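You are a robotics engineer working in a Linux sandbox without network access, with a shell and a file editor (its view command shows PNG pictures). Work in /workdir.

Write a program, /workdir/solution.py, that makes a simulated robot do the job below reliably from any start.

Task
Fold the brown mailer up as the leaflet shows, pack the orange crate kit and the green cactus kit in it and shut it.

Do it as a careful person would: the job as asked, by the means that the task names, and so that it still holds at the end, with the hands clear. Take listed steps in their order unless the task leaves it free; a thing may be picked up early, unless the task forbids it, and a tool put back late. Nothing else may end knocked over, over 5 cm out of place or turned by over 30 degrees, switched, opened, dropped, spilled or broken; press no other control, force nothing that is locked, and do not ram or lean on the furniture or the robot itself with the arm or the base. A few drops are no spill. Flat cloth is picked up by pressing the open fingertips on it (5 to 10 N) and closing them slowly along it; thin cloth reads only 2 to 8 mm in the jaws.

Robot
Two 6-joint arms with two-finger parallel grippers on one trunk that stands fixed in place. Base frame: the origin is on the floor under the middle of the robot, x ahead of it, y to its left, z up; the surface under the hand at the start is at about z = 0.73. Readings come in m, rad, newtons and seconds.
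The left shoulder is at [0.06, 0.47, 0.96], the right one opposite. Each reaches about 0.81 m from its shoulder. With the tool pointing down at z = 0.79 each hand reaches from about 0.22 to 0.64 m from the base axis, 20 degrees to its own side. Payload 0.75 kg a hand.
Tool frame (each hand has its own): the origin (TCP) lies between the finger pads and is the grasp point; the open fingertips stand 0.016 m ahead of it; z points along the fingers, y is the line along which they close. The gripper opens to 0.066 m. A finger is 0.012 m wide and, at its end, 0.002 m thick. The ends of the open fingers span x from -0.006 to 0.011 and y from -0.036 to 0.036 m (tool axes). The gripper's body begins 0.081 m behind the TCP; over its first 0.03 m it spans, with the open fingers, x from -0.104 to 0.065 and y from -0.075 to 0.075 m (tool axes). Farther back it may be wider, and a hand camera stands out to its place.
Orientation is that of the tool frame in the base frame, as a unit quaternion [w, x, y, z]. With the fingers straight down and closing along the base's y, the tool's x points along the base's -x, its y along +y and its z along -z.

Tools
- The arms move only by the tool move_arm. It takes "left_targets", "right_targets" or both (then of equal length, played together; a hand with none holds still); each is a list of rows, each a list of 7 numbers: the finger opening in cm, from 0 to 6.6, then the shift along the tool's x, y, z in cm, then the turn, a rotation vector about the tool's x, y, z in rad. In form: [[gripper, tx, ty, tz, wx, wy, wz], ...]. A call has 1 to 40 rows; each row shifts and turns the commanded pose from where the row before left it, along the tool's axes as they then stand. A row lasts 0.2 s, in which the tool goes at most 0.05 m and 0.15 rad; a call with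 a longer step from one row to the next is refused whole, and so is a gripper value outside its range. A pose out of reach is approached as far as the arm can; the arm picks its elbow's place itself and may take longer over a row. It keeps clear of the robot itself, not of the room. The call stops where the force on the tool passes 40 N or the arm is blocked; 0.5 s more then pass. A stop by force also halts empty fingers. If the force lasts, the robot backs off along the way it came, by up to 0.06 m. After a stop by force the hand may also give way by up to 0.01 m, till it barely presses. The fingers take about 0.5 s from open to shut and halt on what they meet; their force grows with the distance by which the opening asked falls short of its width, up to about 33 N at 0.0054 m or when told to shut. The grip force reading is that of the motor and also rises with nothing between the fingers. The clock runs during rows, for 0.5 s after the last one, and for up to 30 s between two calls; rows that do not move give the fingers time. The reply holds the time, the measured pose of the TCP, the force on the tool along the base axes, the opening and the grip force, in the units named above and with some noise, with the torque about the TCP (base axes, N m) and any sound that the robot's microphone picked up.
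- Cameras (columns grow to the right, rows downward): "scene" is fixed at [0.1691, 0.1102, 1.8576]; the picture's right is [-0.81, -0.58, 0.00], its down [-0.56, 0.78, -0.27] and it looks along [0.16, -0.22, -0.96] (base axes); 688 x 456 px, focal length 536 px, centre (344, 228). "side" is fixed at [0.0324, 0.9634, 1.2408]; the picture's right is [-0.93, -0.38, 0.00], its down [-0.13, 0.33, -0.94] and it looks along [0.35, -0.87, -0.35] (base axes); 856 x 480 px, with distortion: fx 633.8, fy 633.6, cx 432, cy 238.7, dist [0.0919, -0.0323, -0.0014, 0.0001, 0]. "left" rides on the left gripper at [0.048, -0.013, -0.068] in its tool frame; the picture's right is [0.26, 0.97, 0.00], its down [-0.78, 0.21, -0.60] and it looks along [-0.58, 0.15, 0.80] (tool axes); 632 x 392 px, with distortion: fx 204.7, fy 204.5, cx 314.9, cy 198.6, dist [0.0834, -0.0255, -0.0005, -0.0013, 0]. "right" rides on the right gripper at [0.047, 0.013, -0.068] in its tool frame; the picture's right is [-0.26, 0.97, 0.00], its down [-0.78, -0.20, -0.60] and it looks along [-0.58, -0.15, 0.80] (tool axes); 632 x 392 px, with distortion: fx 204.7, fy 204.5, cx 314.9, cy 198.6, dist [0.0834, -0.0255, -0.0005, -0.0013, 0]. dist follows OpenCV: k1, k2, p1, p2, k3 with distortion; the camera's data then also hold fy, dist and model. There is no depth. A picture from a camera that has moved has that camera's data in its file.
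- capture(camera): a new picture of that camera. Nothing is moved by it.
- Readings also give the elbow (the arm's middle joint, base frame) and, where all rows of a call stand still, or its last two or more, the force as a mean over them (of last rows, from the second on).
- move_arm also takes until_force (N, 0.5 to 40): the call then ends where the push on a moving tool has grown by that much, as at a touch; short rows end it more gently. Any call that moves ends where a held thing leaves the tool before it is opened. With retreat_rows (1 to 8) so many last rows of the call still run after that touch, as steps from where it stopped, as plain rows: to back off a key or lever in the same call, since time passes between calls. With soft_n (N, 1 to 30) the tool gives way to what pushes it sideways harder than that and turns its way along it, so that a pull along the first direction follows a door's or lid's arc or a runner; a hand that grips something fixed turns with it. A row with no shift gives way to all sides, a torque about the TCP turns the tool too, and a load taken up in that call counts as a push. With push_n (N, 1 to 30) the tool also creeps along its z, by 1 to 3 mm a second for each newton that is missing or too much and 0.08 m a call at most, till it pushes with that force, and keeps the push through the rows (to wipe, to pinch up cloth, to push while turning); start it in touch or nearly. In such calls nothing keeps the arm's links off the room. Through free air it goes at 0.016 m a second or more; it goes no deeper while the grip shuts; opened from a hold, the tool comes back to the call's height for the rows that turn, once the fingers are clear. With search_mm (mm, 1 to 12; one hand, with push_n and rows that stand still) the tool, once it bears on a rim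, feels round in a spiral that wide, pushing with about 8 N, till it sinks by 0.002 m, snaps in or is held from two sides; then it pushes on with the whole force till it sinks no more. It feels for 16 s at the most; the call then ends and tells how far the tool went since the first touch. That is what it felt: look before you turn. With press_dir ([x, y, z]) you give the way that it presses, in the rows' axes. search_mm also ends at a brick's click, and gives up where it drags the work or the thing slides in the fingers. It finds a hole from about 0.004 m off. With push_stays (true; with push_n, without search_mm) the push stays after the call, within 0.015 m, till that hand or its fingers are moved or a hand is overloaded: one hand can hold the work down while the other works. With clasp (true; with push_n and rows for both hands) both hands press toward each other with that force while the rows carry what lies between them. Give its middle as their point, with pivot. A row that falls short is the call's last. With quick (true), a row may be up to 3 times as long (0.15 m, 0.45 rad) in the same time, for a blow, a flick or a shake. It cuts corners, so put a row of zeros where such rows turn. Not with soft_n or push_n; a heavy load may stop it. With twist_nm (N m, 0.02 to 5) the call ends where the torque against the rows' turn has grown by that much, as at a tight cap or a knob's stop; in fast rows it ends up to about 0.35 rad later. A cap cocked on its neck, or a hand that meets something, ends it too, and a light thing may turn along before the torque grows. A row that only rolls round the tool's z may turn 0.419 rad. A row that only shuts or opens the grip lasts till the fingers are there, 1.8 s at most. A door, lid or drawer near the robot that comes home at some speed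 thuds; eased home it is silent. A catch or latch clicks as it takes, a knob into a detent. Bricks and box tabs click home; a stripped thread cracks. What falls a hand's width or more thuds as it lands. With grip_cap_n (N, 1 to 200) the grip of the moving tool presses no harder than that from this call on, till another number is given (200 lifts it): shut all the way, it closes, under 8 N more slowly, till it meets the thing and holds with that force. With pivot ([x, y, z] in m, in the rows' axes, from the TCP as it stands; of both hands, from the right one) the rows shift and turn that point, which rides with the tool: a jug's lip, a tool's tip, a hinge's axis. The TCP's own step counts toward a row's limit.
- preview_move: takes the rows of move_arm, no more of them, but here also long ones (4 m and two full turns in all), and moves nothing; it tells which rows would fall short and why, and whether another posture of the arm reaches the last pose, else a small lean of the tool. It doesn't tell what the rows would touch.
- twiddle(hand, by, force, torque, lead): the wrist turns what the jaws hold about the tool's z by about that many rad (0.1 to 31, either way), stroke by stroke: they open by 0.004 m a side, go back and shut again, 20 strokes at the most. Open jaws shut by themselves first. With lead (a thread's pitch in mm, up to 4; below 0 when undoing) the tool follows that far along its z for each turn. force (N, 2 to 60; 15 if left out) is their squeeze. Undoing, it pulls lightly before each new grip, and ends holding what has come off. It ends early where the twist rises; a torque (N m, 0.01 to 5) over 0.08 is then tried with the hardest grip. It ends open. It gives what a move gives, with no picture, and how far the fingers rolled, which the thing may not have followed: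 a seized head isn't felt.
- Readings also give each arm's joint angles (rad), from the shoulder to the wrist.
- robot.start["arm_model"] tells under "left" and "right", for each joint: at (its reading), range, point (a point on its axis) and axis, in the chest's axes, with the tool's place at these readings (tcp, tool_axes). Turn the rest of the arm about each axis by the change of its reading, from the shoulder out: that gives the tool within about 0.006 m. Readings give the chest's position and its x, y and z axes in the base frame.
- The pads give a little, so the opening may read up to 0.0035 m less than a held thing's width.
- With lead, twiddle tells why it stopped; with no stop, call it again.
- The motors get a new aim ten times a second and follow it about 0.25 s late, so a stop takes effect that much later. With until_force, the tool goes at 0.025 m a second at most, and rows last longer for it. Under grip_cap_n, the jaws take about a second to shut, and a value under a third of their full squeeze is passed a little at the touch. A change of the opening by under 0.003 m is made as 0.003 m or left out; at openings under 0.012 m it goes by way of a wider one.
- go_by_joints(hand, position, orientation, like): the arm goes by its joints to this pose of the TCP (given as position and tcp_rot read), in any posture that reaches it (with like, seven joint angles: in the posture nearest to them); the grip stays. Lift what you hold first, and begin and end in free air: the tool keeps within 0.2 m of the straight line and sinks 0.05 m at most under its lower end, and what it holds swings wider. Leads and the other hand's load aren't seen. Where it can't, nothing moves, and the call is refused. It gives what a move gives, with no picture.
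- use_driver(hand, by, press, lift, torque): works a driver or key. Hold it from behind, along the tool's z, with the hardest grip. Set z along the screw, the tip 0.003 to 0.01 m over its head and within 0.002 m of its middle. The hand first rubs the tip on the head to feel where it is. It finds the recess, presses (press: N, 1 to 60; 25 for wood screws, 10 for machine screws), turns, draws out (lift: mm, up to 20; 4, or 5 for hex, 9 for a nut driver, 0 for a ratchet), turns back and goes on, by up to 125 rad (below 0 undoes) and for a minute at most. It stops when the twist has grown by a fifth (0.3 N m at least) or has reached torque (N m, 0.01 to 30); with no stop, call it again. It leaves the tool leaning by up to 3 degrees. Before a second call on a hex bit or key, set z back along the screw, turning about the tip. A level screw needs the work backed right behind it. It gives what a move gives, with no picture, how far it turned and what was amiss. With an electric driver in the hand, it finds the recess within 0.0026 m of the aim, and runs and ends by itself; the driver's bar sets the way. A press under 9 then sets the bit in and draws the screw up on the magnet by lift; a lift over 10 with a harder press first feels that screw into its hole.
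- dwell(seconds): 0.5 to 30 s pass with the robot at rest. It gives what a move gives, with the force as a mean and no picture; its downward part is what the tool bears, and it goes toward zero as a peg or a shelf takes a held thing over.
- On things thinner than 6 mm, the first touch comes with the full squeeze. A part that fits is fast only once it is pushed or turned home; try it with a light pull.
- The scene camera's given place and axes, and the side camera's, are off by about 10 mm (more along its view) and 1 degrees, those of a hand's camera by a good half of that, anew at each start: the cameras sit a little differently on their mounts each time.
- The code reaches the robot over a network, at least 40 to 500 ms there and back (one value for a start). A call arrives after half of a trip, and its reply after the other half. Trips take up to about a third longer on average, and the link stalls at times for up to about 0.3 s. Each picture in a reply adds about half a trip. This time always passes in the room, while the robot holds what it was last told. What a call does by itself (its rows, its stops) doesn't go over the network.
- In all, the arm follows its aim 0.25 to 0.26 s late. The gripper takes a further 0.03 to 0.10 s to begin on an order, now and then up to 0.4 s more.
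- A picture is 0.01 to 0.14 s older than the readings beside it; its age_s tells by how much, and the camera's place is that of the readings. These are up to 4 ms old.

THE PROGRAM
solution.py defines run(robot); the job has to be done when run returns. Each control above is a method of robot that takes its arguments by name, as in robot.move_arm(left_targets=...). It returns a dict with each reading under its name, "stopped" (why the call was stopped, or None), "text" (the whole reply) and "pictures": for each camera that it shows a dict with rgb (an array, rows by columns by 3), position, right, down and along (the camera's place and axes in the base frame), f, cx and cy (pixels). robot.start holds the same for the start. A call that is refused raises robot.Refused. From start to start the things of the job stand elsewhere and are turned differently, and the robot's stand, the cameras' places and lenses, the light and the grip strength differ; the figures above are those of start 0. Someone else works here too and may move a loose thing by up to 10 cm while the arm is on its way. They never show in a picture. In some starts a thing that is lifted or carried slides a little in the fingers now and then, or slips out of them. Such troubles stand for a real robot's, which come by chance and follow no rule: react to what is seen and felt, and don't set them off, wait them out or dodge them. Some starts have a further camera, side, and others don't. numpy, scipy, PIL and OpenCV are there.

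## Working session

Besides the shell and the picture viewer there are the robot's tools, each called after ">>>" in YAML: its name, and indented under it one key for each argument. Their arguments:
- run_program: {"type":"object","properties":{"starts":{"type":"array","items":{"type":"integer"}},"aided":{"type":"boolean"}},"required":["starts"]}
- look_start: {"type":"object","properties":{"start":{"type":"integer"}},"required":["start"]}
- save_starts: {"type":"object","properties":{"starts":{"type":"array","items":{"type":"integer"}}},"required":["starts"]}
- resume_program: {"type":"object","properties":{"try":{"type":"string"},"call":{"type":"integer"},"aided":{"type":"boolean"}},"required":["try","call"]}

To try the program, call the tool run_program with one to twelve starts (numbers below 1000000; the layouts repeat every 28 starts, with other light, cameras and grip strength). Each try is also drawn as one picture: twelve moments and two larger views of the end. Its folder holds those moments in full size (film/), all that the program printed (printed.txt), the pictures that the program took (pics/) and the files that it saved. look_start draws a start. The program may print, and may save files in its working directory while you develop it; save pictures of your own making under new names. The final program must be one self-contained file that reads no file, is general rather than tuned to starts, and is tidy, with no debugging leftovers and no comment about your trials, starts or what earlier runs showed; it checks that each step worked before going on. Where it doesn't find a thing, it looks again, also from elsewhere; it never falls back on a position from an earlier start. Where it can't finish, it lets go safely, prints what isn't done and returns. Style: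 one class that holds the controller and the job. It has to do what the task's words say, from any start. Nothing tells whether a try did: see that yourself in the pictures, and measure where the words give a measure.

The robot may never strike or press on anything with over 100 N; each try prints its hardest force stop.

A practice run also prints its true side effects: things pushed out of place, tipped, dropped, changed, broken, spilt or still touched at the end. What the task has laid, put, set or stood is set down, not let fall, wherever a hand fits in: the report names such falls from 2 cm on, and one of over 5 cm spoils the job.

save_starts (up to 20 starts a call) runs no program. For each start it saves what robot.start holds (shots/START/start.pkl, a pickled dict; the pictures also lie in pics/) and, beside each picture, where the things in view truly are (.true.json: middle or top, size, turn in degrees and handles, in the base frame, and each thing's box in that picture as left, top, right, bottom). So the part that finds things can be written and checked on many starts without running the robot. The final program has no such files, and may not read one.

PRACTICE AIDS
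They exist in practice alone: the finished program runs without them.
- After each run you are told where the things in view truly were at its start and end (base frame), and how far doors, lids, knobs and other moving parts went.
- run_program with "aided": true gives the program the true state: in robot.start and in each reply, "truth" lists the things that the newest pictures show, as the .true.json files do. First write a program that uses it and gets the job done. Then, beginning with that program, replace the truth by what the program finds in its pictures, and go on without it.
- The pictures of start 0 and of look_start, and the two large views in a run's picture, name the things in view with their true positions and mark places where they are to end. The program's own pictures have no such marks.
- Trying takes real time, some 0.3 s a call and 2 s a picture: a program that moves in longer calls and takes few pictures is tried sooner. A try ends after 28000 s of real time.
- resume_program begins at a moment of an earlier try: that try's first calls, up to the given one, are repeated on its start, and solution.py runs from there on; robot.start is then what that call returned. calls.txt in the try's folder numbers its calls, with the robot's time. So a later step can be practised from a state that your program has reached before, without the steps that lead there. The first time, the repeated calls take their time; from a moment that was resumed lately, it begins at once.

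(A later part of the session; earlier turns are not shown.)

```bash
cd /workdir && cat src/l_init.py src/m_motion.py src/o_hands.py
```

```text
class Init:
    def __init__(self, robot):
        self.robot = robot
        self.heard = ""
        self.state = np.zeros(len(SPREAD))
        self.spread = np.diag(SPREAD ** 2)
        self.unsure = UNSURE
        self.fold = dict.fromkeys(PANELS, 0.0)      # each panel's angle on its crease
        self.last_seen = dict(self.fold)
        self.flat = {own(hand, name) for hand in HANDS for name in SIDE_FLAP}       # the side flaps not yet lifted
        self.touched = set()                        # the creases that the present step works on
        self.latched = set()                        # the sides whose tabs have clicked home
        self.on_rim = set()                         # the hand that steadies the box by a side wall
        self.kits = {}                              # where the kits were last seen
        self.held = None                            # the hand that holds a kit, the kit, and the grasp
        self.tried = set()                          # the kits that were taken to the box
        self.setup_arms()
class Motion:
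    def setup_arms(self):
        self.readings = self.robot.start
        model = self.readings["arm_model"]
        self.shoulder = {h: pose(np.add(self.readings["chest position"], model[h]["point"][1])) for h in HANDS}
        self.joints = {}
        self.trail = {h: np.array([STICK, -STICK]) for h in HANDS}    # behind the aim, either way
        self.way = {h: np.zeros(6) for h in HANDS}
        self.note(self.readings)
        self.aim = {h: self.read_tcp(h) for h in HANDS}
        self.goal = {h: (self.tip(h), OPEN, np.zeros(3)) for h in HANDS}
        self.planned = dict(self.joints)

    def note(self, reply):
        self.readings = reply
        for h in HANDS:
            read = np.delete(reply[h + "_joint angles"], 2) * [SIDE[h], 1, 1, SIDE[h], 1, SIDE[h]]
            self.joints[h] = inverse(inv(self.shoulder[h]) @ self.read_tcp(h) @ pose(FINGERTIP), read)

    def read_tcp(self, hand):
        w, x, y, z = self.readings[hand + "_tcp_rot"]
        return pose(self.readings[hand + "_position"], Rotation.from_quat([x, y, z, w]).as_matrix())

    def tip(self, hand, joints=None, state=None):
        """Where the fingertips' middle truly is."""
        offset, stand, _ = (self.state if state is None else state)[PART[hand]].reshape(3, 6)
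        return self.shoulder[hand] @ nudge(stand) @ forward((self.joints[hand] if joints is None else joints) + offset)[0]

    def sampled(self, hand, keys, speed, spin):
        """The way through the key frames (pose, opening, force), cut into rows."""
        rows, last = [], self.goal[hand]
        for key in keys:
            key = key if isinstance(key, tuple) else (key,)
            frame = key[0]
            gap = key[1] if len(key) > 1 and key[1] is not None else last[1]
            force = np.array(key[2], float) if len(key) > 2 else np.zeros(3)
            distance, angle = apart(last[0], frame)
            count = int(np.ceil(max(distance / speed / 0.2, angle / spin / 0.2, norm(force - last[2]) / 8, 0.5)))
            for share in np.arange(1, count + 1) / count:
                rows.append((between(last[0], frame, share), last[1] + share * (gap - last[1]),
                             last[2] + share * (force - last[2])))
            last = (frame, gap, force)
        return rows

    def aims(self, hand, rows):
        """What to command so that the soft, sticking joints follow these rows."""
        shoulder, q, way = self.shoulder[hand], self.planned[hand], self.way[hand]
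        offset, stand, _ = self.state[PART[hand]].reshape(3, 6)
        for frame, gap, force in rows:
            wanted = inverse(inv(shoulder @ nudge(stand)) @ frame, q + offset) - offset
            load = GIVE * (forward(wanted)[1].T @ force)
            way = np.clip(way + wrap(wanted - q) / 0.002, -1, 1)
            q = wanted
            up, down = self.trail[hand]
            trail = (up + down) / 2 + way * (up - down) / 2
            yield shoulder @ forward(q + load + trail)[0] @ pose(-FINGERTIP), gap, q, way

    def move(self, speed=0.2, spin=0.65, rest=0, free=False, grip=None, **paths):
        """Plays the hands' paths together; a path that is not played in full is an error."""
        rows = {h: self.sampled(h, p if isinstance(p, list) else [p], speed, spin) for h, p in paths.items()}
        count = max(map(len, rows.values())) + rest
        plans = {h: list(self.aims(h, r + r[-1:] * (count - len(r)))) for h, r in rows.items()}
        still = {h: (self.aim[h], self.goal[h][1]) for h in HANDS}
        for h in plans:
            self.goal[h], self.planned[h], self.way[h] = rows[h][-1], *plans[h][-1][2:]
        whole = self.play([still | {h: plans[h][i][:2] for h in plans} for i in range(count)], list(plans), grip)
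        if not whole:
            stopped = self.readings["stopped"]
            for h in HANDS if stopped else plans:
                if not stopped:
                    self.resync(h)
                self.aim[h], self.planned[h] = self.read_tcp(h), self.joints[h]
                self.goal[h] = (self.tip(h), self.goal[h][1], np.zeros(3))
            raise RuntimeError(stopped or "a pose is out of reach")
        for h in plans if free else ():
            _, _, q, way = plans[h][-1]
            error = np.clip(wrap(q - self.joints[h]), -0.01, 0.01) * (STICK > 0)
            self.trail[h] += 0.35 * error * np.array([way > 0.9, way < -0.9])

    def play(self, stations, hands, grip):
        """Commands these poses and openings in turn.

        Card that slides out from between the jaws is no reason to give up, nor is a single force stop:
        much of the force that is read is the joints' own friction.
        """
        options, excuses = {} if grip is None else {"grip_cap_n": grip}, "left the tool|force on the tool"
        while stations:
            table, leads_to = {h: [] for h in hands}, []
            for i, station in enumerate(stations):
                sizes = [apart(self.aim[h], station[h][0]) for h in hands]
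                parts = int(np.ceil(max(max(d / 0.049, a / 0.148, 0.5) for d, a in sizes)))
                if len(leads_to) + parts > 40:
                    break
                leads_to += [i] * parts
                for h in hands:
                    start, (end, gap) = self.aim[h], station[h]
                    for share in np.arange(1, parts + 1) / parts:
                        here = between(start, end, share)
                        step = inv(self.aim[h]) @ here
                        table[h].append([min(max(gap * 100, 0), 6.6), *step[:3, 3] * 100, *rotvec(step[:3, :3])])
                        self.aim[h] = here
            reply = self.robot.move_arm(**{h + "_targets": t for h, t in table.items()}, **options)
            self.note(reply)
            self.heard += reply["text"]
            stop = re.search(rf"row (\d+).*({excuses})", reply["stopped"] or "")
            if stop:
                self.aim = {h: self.read_tcp(h) for h in HANDS}
                stations, hands, options = stations[leads_to[min(int(stop[1]), len(leads_to)) - 1]:], HANDS, {}
                excuses = "left the tool" if "force" in stop[2] else excuses
            elif reply["stopped"] or "short" in reply["text"] or "out of reach" in reply["text"]:
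                return False
            else:
                stations = stations[leads_to[-1] + 1:]
        return True

    def grip(self, hand, gap, cap=200):
        """Works the jaws alone and waits for them. Returns their opening."""
        self.goal[hand] = (self.goal[hand][0], gap, self.goal[hand][2])
        self.play([{h: (self.aim[h], self.goal[h][1]) for h in HANDS}] * 2, [hand], cap)
        return self.readings[hand + "_finger_gap"]

    def resync(self, hand):
        """Has the robot take up a hand's pose anew, so that what it commands is again what is reckoned with here."""
        try:
            self.note(self.robot.go_by_joints(hand=hand, position=list(self.readings[hand + "_position"]),
                                              orientation=list(self.readings[hand + "_tcp_rot"]),
                                              like=list(self.readings[hand + "_joint angles"])))
        except self.robot.Refused:
            return
        self.aim[hand] = self.read_tcp(hand)

    def lag(self, hand):
        return apart(self.tip(hand), self.goal[hand][0])[0]

    def at_ease(self, hand, frame, bend=0.35):
        """Whether the arm takes this pose well within its limits, with the gripper off the robot's plate."""
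        q = inverse(inv(self.shoulder[hand]) @ frame)
        body = apply(frame, BODY)
        return (q[1] < 1.08 and 0.62 < q[2] < 2.85 and bend < q[4] < 2.0 and max(abs(q[3]), abs(q[5])) < 2.8
                and np.all((body[:, 0] > PLATE[0]) | (body[:, 2] > PLATE[1])))

    def reaching(self, hand, point, roll, steepest):
        """The steepest pose, pointing away from the shoulder, that takes the fingertips to a point; or None."""
        x, y, _ = point - self.shoulder[hand][:3, 3]
        frames = (pose(point, facing(np.degrees(np.arctan2(y, x)), slope, roll * SIDE[hand]))
                  for slope in range(steepest, 44, -2))
        return next((frame for frame in frames if self.at_ease(hand, frame, 0.2)), None)
WORK = pose([0.338, -0.045, TABLE], turn(2, -90))      # where the blank is folded: its lid away from the robot


class Hands:
    def spot(self, hand, point, azimuth=180, slope=90, roll=90, frame=None):
        """A fingertip pose in the mailer's frame (mm, degrees), given for the right hand, mirrored for the left."""
        mirror = np.diag([SIDE[hand], 1, 1])
        tool = mirror @ facing(azimuth, slope, roll) @ np.diag([1, SIDE[hand], 1])
        return (self.mailer() if frame is None else frame) @ pose(mirror @ mm(*point), tool)

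    def toward(self, hand, vector):
        """A direction in the mailer's frame, given for the right hand, in base axes."""
        return self.mailer()[:3, :3] @ np.multiply(vector, [SIDE[hand], 1, 1])

    def beside(self, hand, frame, *by):
        return shifted(frame, self.toward(hand, mm(*by)))

    def angle(self, hand, name):
        return self.fold[own(hand, name)]

    def on(self, hand, name, point, change):
        """Where a point of a panel (mm, in the flat blank) goes if some creases change; all as for the right hand."""
        mirror = np.array([SIDE[hand], 1, 1])
        fold = self.fold | {own(hand, key): angle for key, angle in change.items()}
        return folded(own(hand, name), point * mirror, fold) * mirror

    def nip(self, hand, name, point, heading, change=(), up=1, back=0, lift=0):
        """A pose with the pads on a panel's faces and the fingers pointing along a heading in its plane."""
        mirror = np.diag([SIDE[hand], 1, 1])
        along, across = np.r_[ray(heading), 0], np.array([0, 0, up])
        tool = mirror @ np.c_[np.cross(across, along), across, along] @ np.diag([1, SIDE[hand], 1])
        fold = self.fold | {own(hand, key): angle for key, angle in dict(change).items()}
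        place = mirror @ (mm(*point, 1.5 + lift) - along * back / 1000)
        return self.mailer() @ panel_frames(fold)[own(hand, name)] @ pose(place, tool)

    def route(self, hand, frames):
        """These poses, with more between them so that the wrist's joints turn evenly and it never passes straight."""
        back = inv(self.shoulder[hand])
        last = self.goal[hand][0]
        q = inverse(back @ last, self.planned[hand])
        for frame in frames:
            end = inverse(back @ frame)
            count = int(np.abs(end - q)[3:].max() / 0.4) + 1
            for share in np.arange(1, count) / count:
                here, joints = back @ between(last, frame, share), q + share * (end - q)
                for _ in range(6):
                    here[:3, :3] = between(here, forward(joints)[0], 0.6)[:3, :3]
                    joints[:3] = inverse(here)[:3]
                yield self.shoulder[hand] @ pose(here[:3, 3], forward(joints)[0][:3, :3])
            yield frame
            last, q = frame, end

    def fly(self, gap=None, rest=0, **goals):
        """A move through free air."""
        paths = {h: [(frame, gap) for frame in self.route(h, g if isinstance(g, list) else [g])]
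                 for h, g in goals.items()}
        self.move(speed=0.24, spin=0.72, rest=rest, free=True, **paths)

    def stand_by(self, *hands):
        """Takes hands to where they are clear of the mailer and see it."""
        distance, angle = apart(self.mailer(), WORK)
        frame = self.mailer() if distance < 0.09 and angle < 0.35 else WORK
        self.fly(gap=0.04, **{h: self.spot(h, (190, -10, 160), 180, 72, 60, frame) for h in hands})
        for hand in hands:
            if self.lag(hand) > 0.007:
                self.probe("resync")
                self.resync(hand)
                self.move(**{hand: self.goal[hand]})
                self.probe("resynced")

    def hold(self, hand, point, *tool, gap=0, force=16):
        """Presses the fingertips on the card that lies flat, after a last look from above."""
        self.fly(gap=gap, **{hand: raised(self.spot(hand, (*point, 3), *tool), 30)})
        self.look()
        frame = self.spot(hand, (*point, 3), *tool)
        self.move(speed=0.06, **{hand: [frame, (frame, gap, [0, 0, -force])]})

    def lift(self, *hands, by=60):
        """Takes the force off, then rises."""
        self.move(speed=0.15, **{h: [self.goal[h][0], raised(self.goal[h][0], by)] for h in hands})

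    def slide(self, hand, by):
        """Slides what the hand presses on, with a lighter touch and making up for what friction holds back.

        Returns how far the fingertips went.
        """
        frame, gap, force = self.goal[hand]
        start, end, pull = self.tip(hand), shifted(frame, by), 12 * (0.3 * unit(by) - [0, 0, 1])
        self.move(speed=0.1, **{hand: [(frame, gap, pull), (end, gap, pull)]})
        for _ in range(2):
            short = (by - (self.tip(hand) - start)[:3, 3]) * [1, 1, 0]
            if norm(short) > 0.003:
                end = shifted(end, np.clip(short, -0.012, 0.012))
                self.move(speed=0.05, **{hand: (end, gap, pull)})
        went = (self.tip(hand) - start)[:2, 3]
        self.move(**{hand: (shifted(frame, np.r_[went, 0]), gap, force)})
        return went

    def drag(self, hand, place, within=0.012):
        """Slides the mailer, under the hand that holds it, to a place that it is too far from."""
        way = place - self.state[PART["mailer"]][:2]
        if norm(way) > within:
            self.state[PART["mailer"]][:2] += self.slide(hand, np.r_[way, 0])
            self.doubt(0.004 + 0.05 * norm(way), 2 + 20 * norm(way))
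            self.look()

    def pinch(self, hand):
        """Shuts the jaws. Returns whether there is one layer of card between them."""
        return 0.0008 < self.grip(hand, 0) < 0.004

    def swinger(self, hand, name, place, roll, slope=79):
        """Makes key frames that put the outer pad's tip under a panel, at a radius and angle about its crease."""
        _, point, axis, _ = PANELS[own("right", name)]
        out = np.array([-axis[1], axis[0], 0])
        crease = np.r_[point + place * np.abs(axis), 0]
        azimuth = np.degrees(np.arctan2(-out[1], -out[0]))

        def key(radius, angle, height=0.0, push=0.0, gap=OPEN, down=0.0):
            root, tip = self.on(hand, name, crease + np.outer([0, radius], out), {name: angle})
            frame = self.spot(hand, tip + [0, 0, height], azimuth, slope, roll)
            across = frame[:3, 1] * np.sign(frame[2, 1])
            return shifted(frame, across * gap / 2), gap, self.toward(hand, push * unit(root - tip) - [0, 0, down])
        return key

    def pry(self, hand, key, reach, degrees, squeeze):
        """Lifts a flat panel by its edge: the pad stands on the table, presses on the edge and swings up with it."""
        self.fly(gap=OPEN, **{hand: key(reach + 4, 0, 25)[0]})
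        self.look()
        self.move(speed=0.04, **{hand: [key(reach + 4, 0), key(reach + 4, 0, down=9)]})
        frame, gap, force = self.goal[OTHER[hand]]

        def braced(*keys):
            return {hand: list(keys), OTHER[hand]: [(frame, gap, force - 0.8 * k[2] * [1, 1, 0]) for k in keys]}

        self.move(**braced(*[key(reach, 0, push=share * squeeze, down=7 - 3 * share) for share in (0.25, 0.5, 0.75, 1)]))
        self.probe("squeezed")
        self.move(**braced(*[key(reach, angle, 0, squeeze) for angle in np.linspace(5, degrees, int(degrees / 6))]))
        degrees += min(np.degrees(self.lag(hand) / reach * 1000), 20)
        self.move(**braced(key(reach, degrees, 0, squeeze), key(reach, degrees), key(reach + 10, degrees, 4),
                           key(reach + 20, degrees, 8)))

    def crease(self, hand, name, point, heading, up, top, rest, upright=0):
        """Takes a flap of the lid by its faces, bends it to `top` and follows it as it springs back to `rest`.

        Meanwhile the back wall may be drawn upright by some degrees.
        """
        def at(angle, back=0, drawn=0):
            return self.nip(hand, name, point, heading, {name: angle, "back": self.fold["back"] + drawn}, up, back)

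        self.fly(gap=0.04, **{hand: at(self.angle(hand, name), 60)})
        self.look(own(hand, name))
        start = self.angle(hand, name)
        self.move(speed=0.12, **{hand: [at(start, 50), at(start)]})
        expect(self.pinch(hand), f"the jaws missed the {name}")
        there, back = np.linspace([start, 0, 0], [top, 0, upright], 9), np.linspace([top, 0, upright], [rest, 0, 0], 5)
        self.move(speed=0.08, **{hand: [at(*key) for key in (*there, *back)]})
        self.fold[own(hand, name)] = rest
        self.grip(hand, 0.03)
        self.move(speed=0.15, **{hand: at(rest, 60)})

    def try_move(self, **paths):
        """A move that need not get all the way. Returns whether it did."""
        try:
            self.move(**paths)
        except RuntimeError as error:
            self.probe(f"cut short: {error}")
            return False
        return True

    def withdraw(self):
        """Lets go of everything and backs both hands out, along their fingers, to above the mailer."""
        self.on_rim.clear()
        if self.held:
            self.put_away()
        self.try_move(**{h: self.tip(h) for h in HANDS})
        gaps = {h: min(max(self.goal[h][1], self.readings[h + "_finger_gap"] + 0.008), OPEN) for h in HANDS}
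        self.try_move(rest=2, **{h: (self.goal[h][0], gaps[h]) for h in HANDS})
        for hand in sorted(HANDS, key=lambda h: -self.tip(h)[2, 3]):
            frame = self.goal[hand][0]
            here = apply(inv(self.mailer()), frame[:3, 3])
            if abs(here[0]) < 0.17 or here[2] < 0.1:
                back = np.clip((0.11 - here[2]) / max(-frame[2, 2], 0.1), 0.05, 0.11)
                frame = frame @ pose([0, 0, -back])
                frame = shifted(frame, [0, 0, max(TABLE + 0.11 - frame[2, 3], 0)])
                self.try_move(speed=0.1, **{hand: frame})
            self.try_move(**{hand: shifted(frame, [0, -SIDE[hand] * 0.06, 0.02])})
        self.stand_by(*HANDS)
```

```bash
cd /workdir && cat src/p_blank.py src/q_kits.py src/x_job.py
```

```text
VIEWS = [((120, 0, 170), 180, 90, 45), ((150, 40, 60), 180, 90, 0), ((130, 90, 70), 180, 85, -55),
         ((110, 30, 75), 205, 58, 50), ((140, 30, 60), 180, 85, 130), ((120, 30, 85), 95, 62, 40)]


# Where the hands wait so that the table shows from above.
ASIDE = [(400, -30, 200), (520, -90, 220), (190, -30, 260)]


def centred(yaw):
    """The flat blank, turned to this yaw, between the robot and the leaflet; while askew, farther from the mat."""
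    outline = np.vstack([corners(name) for name in PANELS]) @ rot([0, 0, yaw]).T
    middle = [0.421, WORK[1, 3] - 0.035 * min(abs(wrap(yaw - rad(-90))) / rad(25), 1), TABLE]
    return pose(middle - (outline.min(0) + outline.max(0)) * [0.5, 0.5, 0], rot([0, 0, yaw]))


class Blank:
    def step_aside(self, *hands, place=ASIDE[0]):
        self.fly(gap=OPEN, rest=1, **{h: self.spot(h, place, 180, 85, 0, WORK) for h in hands})

    def find_mailer(self):
        """Searches the whole table for the flat blank."""
        for place in ASIDE:
            self.step_aside(*HANDS, place=place)
            for camera in ("scene", *HANDS):
                picture = self.capture(camera)
                self.state[PART["mailer"]] = self.find_blank(picture, True)
                self.doubt(0.03, 5)
                if self.measure_flat(picture) > ALIKE:
                    return True
        return False

    def viewpoints(self, hand):
        """The poses for calibrating a hand, as far over toward the blank as it gets with ease."""
        way = np.clip(apply(self.mailer(), mm(0, 55, 0)) - apply(WORK, mm(0, 55, 0)), mm(-20, -220, 0), mm(40, 40, 0))
        frames = [[shifted(self.spot(hand, *view, WORK), share * way) for view in VIEWS] for share in np.linspace(1, 0, 9)]
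        return next((some for some in frames if all(self.at_ease(hand, frame) for frame in some)), frames[-1])

    def calibrate(self):
        """Learns how the arms and cameras differ from their readings, from views of the flat blank."""
        pictures = [self.capture("scene")]
        for left, right in zip(*map(self.viewpoints, HANDS)):
            self.fly(gap=OPEN, rest=2, left=left, right=right)
            pictures += [self.capture(h) for h in HANDS]
        for hand in HANDS:
            self.measure_fingers([p for p in pictures if p["camera"] == hand])
        matched = []
        pictures.sort(key=lambda p: ("scene", "right", "left").index(p["camera"]))
        for again in (False, True):
            for picture in [p for p in pictures if "used" not in p]:
                guess = self.find_blank(picture, False) if again or picture["camera"] not in matched else None
                likeness = self.measure_flat(picture, guess)
                self.note_down(f"{picture['camera'][0]}{likeness:.2f}")
                if likeness > ALIKE:
                    picture["used"] = True
                    matched.append(picture["camera"])
        self.probe("calibrated")
        return min(map(matched.count, HANDS)) >= 3

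    def in_place(self):
        distance, angle = apart(self.mailer(), WORK)
        return distance < 0.015 and angle < rad(4)

    def place_blank(self):
        """Slides the flat blank to the middle with one hand, then turns it square under both."""
        for _ in range(12):
            if self.in_place():
                return True
            yaw, hub = self.state[PART["mailer"]][2], apply(self.mailer(), mm(0, 55, 3))
            if apart(self.mailer(), centred(yaw))[0] > 0.04:
                hand = min(HANDS, key=lambda h: norm(hub - self.shoulder[h][:3, 3]))
                plans = [({hand: hub}, 0, share) for share in (1, 0.7, 0.4)]
            else:
                swing = np.clip(wrap(rad(-90) - yaw), -rad(50), rad(50))
                plans = [({h: hub + np.r_[mm(-30, 20) - SIDE[h] * 0.066 * ray(90 - np.degrees(share * swing) / 2), 0]
                           for h in HANDS}, swing, share) for share in (1, 0.7, 0.4)]
            expect(any(self.press_blank(*plan) for plan in plans), "the blank is out of reach")
        return self.in_place()

    def press_blank(self, points, swing, share):
        """Presses on the flat blank at these points and takes it a share of the way to the middle, turning it.

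        Returns whether the hands reach that far.
        """
        def tracks():
            return {h: [self.reaching(h, apply(place @ inv(start), point), 90, 90 if len(points) == 1 else 80)
                        for place in [self.mailer()] + places] for h, point in points.items()}

        def in_reach():
            return all(frame is not None for track in tracks().values() for frame in track)

        start, yaw, down = self.mailer(), self.state[PART["mailer"]][2], np.array([0, 0, -10.0])
        places = [between(start, centred(yaw + part * swing), part) for part in share * np.arange(1, 5) / 4]
        if not in_reach():
            return False
        self.fly(gap=0, **{h: [raised(tracks()[h][0], height) for height in (90, 45)] if h in points
                           else self.spot(h, (260, 20, 150), 180, 75, 60, WORK) for h in HANDS})
        self.look()
        if in_reach() and self.try_move(speed=0.06, **{h: [t[0], (t[0], 0, down)] for h, t in tracks().items()}):
            paths = {}
            for hand, track in tracks().items():
                track = [shifted(frame, [0, 0, (self.tip(hand) - track[0])[2, 3]]) for frame in track]
                pulls = [down + 5 * (b - a)[:3, 3] / (norm((b - a)[:3, 3]) + 0.0005) for a, b in zip(track, track[1:])]
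                paths[hand] = [(frame, 0, pull) for frame, pull in zip(track, pulls[:1] + pulls)]
            if self.try_move(**self.in_step(paths)):
                self.state[PART["mailer"]] = *places[-1][:2, 3], yaw + share * swing
        self.lift(*points, by=70)
        self.doubt(0.015, 9)
        self.look()
        return True

    @staticmethod
    def in_step(paths):
        """Cuts equally long lists of key frames into rows so that the hands pass their keys together."""
        rows = {h: [path[0]] for h, path in paths.items()}
        for i in range(1, len(next(iter(paths.values())))):
            count = int(max(apart(path[i - 1][0], path[i][0])[0] for path in paths.values()) / 0.016) + 1
            for hand, path in paths.items():
                rows[hand] += [(between(path[i - 1][0], path[i][0], (n + 1) / count), *path[i][1:]) for n in range(count)]
        return rows
# Where the kits wait: to the left of the blank, or, from the right hand, where the left one can take over.
PARKING = {"left": [(0.345, 0.29), (0.345, 0.41), (0.345, 0.47)], "right": [(0.36, 0.02), (0.35, 0.08), (0.42, -0.03)]}


def kit_grasp(tilt, roll=180):
    """The fingertips on a kit's long sides. A kit's frame lies under its middle, with y along it."""
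    return pose(mm(0, -0.2 * tilt, 7), facing(90, 90 - tilt, roll))


class Kits:
    def grasps(self, hand, kit, tilts=(13, -13, 25, -25)):
        """The ways in which a hand can take this kit, the least tilted first: the kit's frame and the grasp in it."""
        ways = [(kit @ pose(rotation=turn(2, half)), kit_grasp(tilt)) for tilt in tilts for half in (0, 180)]
        return [(k, g) for k, g in ways if self.at_ease(hand, k @ g) and self.at_ease(hand, raised(k @ g, 60))]

    def find_kit(self, name, hand, near):
        """Where a hand's camera sees a kit that should be near a pose; its frame is turned about like that one."""
        likeness, kit = match_kit(name, self.view(hand), near, 0.04)
        expect(likeness > 0.28, f"the {name} kit is not where it was")
        self.kits[name] = min(kit, kit @ pose(rotation=turn(2, 180)), key=lambda k: apart(k, near)[1])
        return self.kits[name]

    def locate_kit(self, name):
        """Searches the table for a kit, with the hands elsewhere should they hide it."""
        for place in (None, *ASIDE):
            if place:
                self.step_aside("left", place=place)
            for camera, least in (("scene", 0.28), ("left", 0.42), ("right", 0.42)):
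                likeness, kit = match_kit(name, self.view(camera), pose([0.42, 0.12, TABLE]), 0.42)
                if likeness > least:
                    self.kits[name] = kit
                    return kit
        raise RuntimeError(f"the {name} kit is not to be seen")

    def packed(self, name):
        """Whether a kit is seen lying on the floor of the box."""
        floor = self.mailer() @ pose([0, 0, CARD])
        for camera in ("scene", *HANDS):
            likeness, kit = match_kit(name, self.view(camera), floor, 0.06)
            if likeness > 0.2 and np.all(np.abs((inv(floor) @ kit)[:2, 3]) < mm(60, 35)):
                self.note_down(f"{camera} {likeness:.2f} {(inv(floor) @ kit)[:2, 3] * 1000}")
                return True
        return False

    def take(self, hand, name, kit, grasp):
        """Takes a kit from the table, after a last look from just above it."""
        self.fly(gap=OPEN, rest=1, **{hand: [raised(kit @ grasp, 110), raised(kit @ grasp, 45)]})
        seen = self.find_kit(name, hand, kit)
        expect(apart(seen, kit)[1] < 0.4, f"the {name} kit has been turned")
        self.move(speed=0.08, rest=1, **{hand: [raised(seen @ grasp, 28), seen @ grasp]})
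        self.grip(hand, 0, 14)
        expect(self.holds(hand, name), f"the jaws missed the {name} kit")
        self.held = hand, name, grasp
        self.move(speed=0.1, **{hand: raised(seen @ grasp, 30)})

    def holds(self, hand, name):
        return abs(self.readings[hand + "_finger_gap"] - KITS[name][1]) < 0.005

    def set_down(self, hand, name, frame):
        """Lowers a kit straight onto its place and opens the jaws a little."""
        self.move(speed=0.08, rest=2, **{hand: raised(frame, -1)})
        expect(self.holds(hand, name), f"the {name} kit slipped out")
        self.grip(hand, KITS[name][1] + 0.007)
        self.held = None

    def put_away(self):
        """After a mishap: sets a kit that is still in the jaws down on a free place."""
        (hand, name, grasp), self.held = self.held, None
        if self.holds(hand, name):
            put = self.parking(hand, name, grasp)
            self.move(speed=0.1, **{hand: raised(self.goal[hand][0], max(TABLE + 0.1 - self.tip(hand)[2, 3], 0) * 1000)})
            self.fly(**{hand: [raised(put @ grasp, 95), raised(put @ grasp, 30)]})
            self.set_down(hand, name, put @ grasp)

    def parking(self, hand, name, grasp):
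        """A free place for a kit that this hand reaches, and from which the left one can take it again."""
        other = self.kits.get(next(k for k in KITS if k != name))
        places = [p for p in PARKING[hand] if other is None or norm(other[:2, 3] - p) > 0.115]
        puts = [pose([*p, TABLE + 0.001], turn(2, yaw)) for p in places for yaw in (-90, -135, -45, 180, 0, 135, 45, 90)]
        put = next((p for p in puts if self.at_ease(hand, p @ grasp) and self.grasps("left", p, [13])), None)
        expect(put is not None, f"there is no place for the {name} kit")
        return put

    def park(self, name):
        """Brings a kit to the left hand's side of the table, clear of the blank."""
        for _ in range(9):
            kit = self.locate_kit(name)
            if kit[1, 3] > 0.26 and 0.3 < kit[0, 3] < 0.4 and self.grasps("left", kit, [13]):
                return True
            hand = next((h for h in HANDS if self.grasps(h, kit)), None)
            if hand is None:
                self.rake(name, kit)
                continue
            kit, grasp = self.grasps(hand, kit)[0]
            put = self.parking(hand, name, grasp)
            self.take(hand, name, kit, grasp)
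            # The things on the mat stand higher than the kit is carried: the way leads round its corner.
            corner = between(kit, put, 0.5)
            corner[:2, 3] = min(put[0, 3], kit[0, 3]), np.clip(min(kit[1, 3], 0.14), 0.0, put[1, 3])
            way = [corner] if kit[0, 3] > 0.37 and put[1, 3] > 0.14 else []
            self.fly(**{hand: [raised(k @ grasp, 32) for k in way + [put]]})
            self.set_down(hand, name, put @ grasp)
            self.lift(hand, by=90)
            self.kits[name] = put
            if hand == "right":
                self.step_aside(hand)
        return False

    def park_kits(self):
        self.step_aside(*HANDS)
        far = {name: norm((self.locate_kit(name) - self.shoulder["left"])[:2, 3]) for name in KITS}
        return all(self.park(name) for name in sorted(KITS, key=far.get))

    def rake(self, name, kit):
        """Draws a kit that the jaws cannot reach nearer: the fingertips hook behind it, toward its near end."""
        def paths(kit):
            behind, along = (axis * np.sign(axis @ away) for axis in kit[:3, :2].T)
            for aside, end in ((0, 0.1), (0, 0.3), (0.5, 0.3), (0.8, 0.3), (1, 0.3)):
                touch = kit[:3, 3] + behind * width / 2 - along * length * end + mm(0, 0, 7)
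                way = behind - aside * away * (behind @ away)
                points = [touch + way * min(0.023 / (way @ behind), 0.06 / norm(way)), touch]
                points += [touch - unit(behind + [1, 0, 0]) * far for far in (0.025, 0.05)]
                frames = [self.reaching(hand, point, -90, 74) for point in points]
                if all(frame is not None for frame in frames):
                    yield frames

        def best(kit):
            frames = max(paths(kit), key=lambda frames: min(-frames[0][2, 2], 0.86), default=None)
            expect(frames is not None, f"the {name} kit is out of reach")
            return frames

        hand, (length, width, *_) = min(HANDS, key=lambda h: norm((kit - self.shoulder[h])[:2, 3])), KITS[name]
        away = unit((kit - self.shoulder[hand])[:3, 3] * [1, 1, 0])
        view = pose(kit[:3, 3], best(kit)[0][:3, :3]) @ pose(mm(0, 0, -90))
        self.fly(gap=OPEN, rest=1, **{hand: [raised(view, 50), view]})
        frames = best(self.find_kit(name, hand, kit))
        self.fly(gap=0, **{hand: raised(frames[0], 40)})
        self.move(speed=0.06, **{hand: frames})
        self.move(speed=0.1, **{hand: [between(frames[-1], frames[-2], 0.4), raised(frames[-2], 40), raised(frames[-1], 110)]})
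        self.step_aside(hand)

    def bring_box(self):
        """Pushes the finished tray by a side wall, should it no longer stand within both hands' easy reach."""
        way = PACKING_AT - self.state[PART["mailer"]][:2]
        if norm(way) > 0.025:
            hand = "right" if way[1] > 0 else "left"
            self.hold_rim(hand)
            self.drag(hand, PACKING_AT)
            self.leave_rim(hand)
            self.stand_by(hand)

    def pack(self, name):
        """Lays a kit on the floor of the box, lengthwise from front to back."""
        def put():
            return self.mailer() @ pose(mm(KITS[name][3], 5, 3)) @ grasp

        if name in self.tried and self.packed(name):
            return True
        self.bring_box()
        expect(self.park(name), f"the {name} kit cannot be reached")
        ways = self.grasps("left", self.kits[name], [13])
        kit, grasp = min(ways, key=lambda way: apart(way[0], self.mailer())[1])
        self.take("left", name, kit, grasp)
        self.tried.add(name)
        self.fly(rest=1, left=[self.beside("left", put(), 190, -15, 30), self.beside("left", put(), 190, -40, 88)])
        expect(self.holds("left", name), f"the {name} kit slipped out")
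        likeness, kit = match_kit(name, self.look()[1], self.tip("left") @ inv(grasp), 0.016)
        self.note_down(f"held {likeness:.2f} {(grasp @ inv(self.tip('left')) @ kit)[:2, 3] * 1000}")
        if likeness > 0.3:
            grasp = pose([0, -(grasp @ inv(self.tip("left")) @ kit)[1, 3], 0]) @ grasp
        self.fly(left=self.beside("left", put(), 0, -22, 85))
        self.move(speed=0.08, left=put() @ pose(mm(0, 0, -55)))
        self.set_down("left", name, put())
        self.move(speed=0.1, left=[put() @ pose(mm(0, 0, -50)), self.beside("left", put(), 0, -35, 85)])
        self.fly(left=self.beside("left", put(), 170, -50, 110))
        self.stand_by("left")
        self.look()
        return self.packed(name)
class Job:
    def steps(self):
        yield "find the mailer", self.find_mailer
        yield "calibrate the arms", self.calibrate
        yield "move the kits aside", self.park_kits
        yield "lay the blank square", self.place_blank
        yield "calibrate the arms", self.calibrate
        yield "lift the lid", self.lift_lid
        yield "lift the front wall", self.lever_front
        yield "fold the back wall", self.fold_back
        yield "fold the front wall", self.fold_front
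        for hand in ("right", "left"):
            yield f"fold the {hand} ears", self.fold_ears, hand
        for hand in ("right", "left"):
            yield f"fold the {hand} side wall", self.fold_side, hand
        for name in KITS:
            yield f"pack the {name} kit", self.pack, name
        yield "fold the left wing", self.fold_wing, "left"
        yield "bend the tuck flap", self.bend_tuck, "right"
        yield "fold the right wing", self.fold_wing, "right"
        yield "shut the lid", self.shut_lid, "right"

    def recover(self):
        """Takes the hands clear, as far as that can be done. Returns whether it could."""
        for _ in range(3):
            try:
                self.withdraw()
                return True
            except RuntimeError as error:
                self.probe(f"withdraw: {error}")
        return False

    def attempt(self, what, step, *arguments):
        """Tries a step until its check passes; after a mishap the hands let go and it is seen how things stand."""
        lost = False
        for _ in range(4):
            try:
                if lost:
                    self.doubt(0.008, 4)
                    self.look(*self.touched)
                self.touched, lost, trouble = set(), False, "its check failed"
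                if step(*arguments):
                    return
                self.probe("mishap: " + trouble)
            except RuntimeError as error:
                trouble, lost = str(error), True
                self.probe("mishap: " + trouble)
                expect(self.recover(), f"could not {what}: {trouble}")
        raise RuntimeError(f"could not {what}: {trouble}")

    def run(self):
        steps = list(self.steps())
        try:
            while steps:
                self.attempt(*steps[0])
                steps.pop(0)
        except (RuntimeError, self.robot.Refused) as error:
            self.recover()
            print(f"Stopped, {error}. Not done:", "; ".join(step[0] for step in steps))

    def probe(self, tag):
        pass

    def note_down(self, text):
        pass
```

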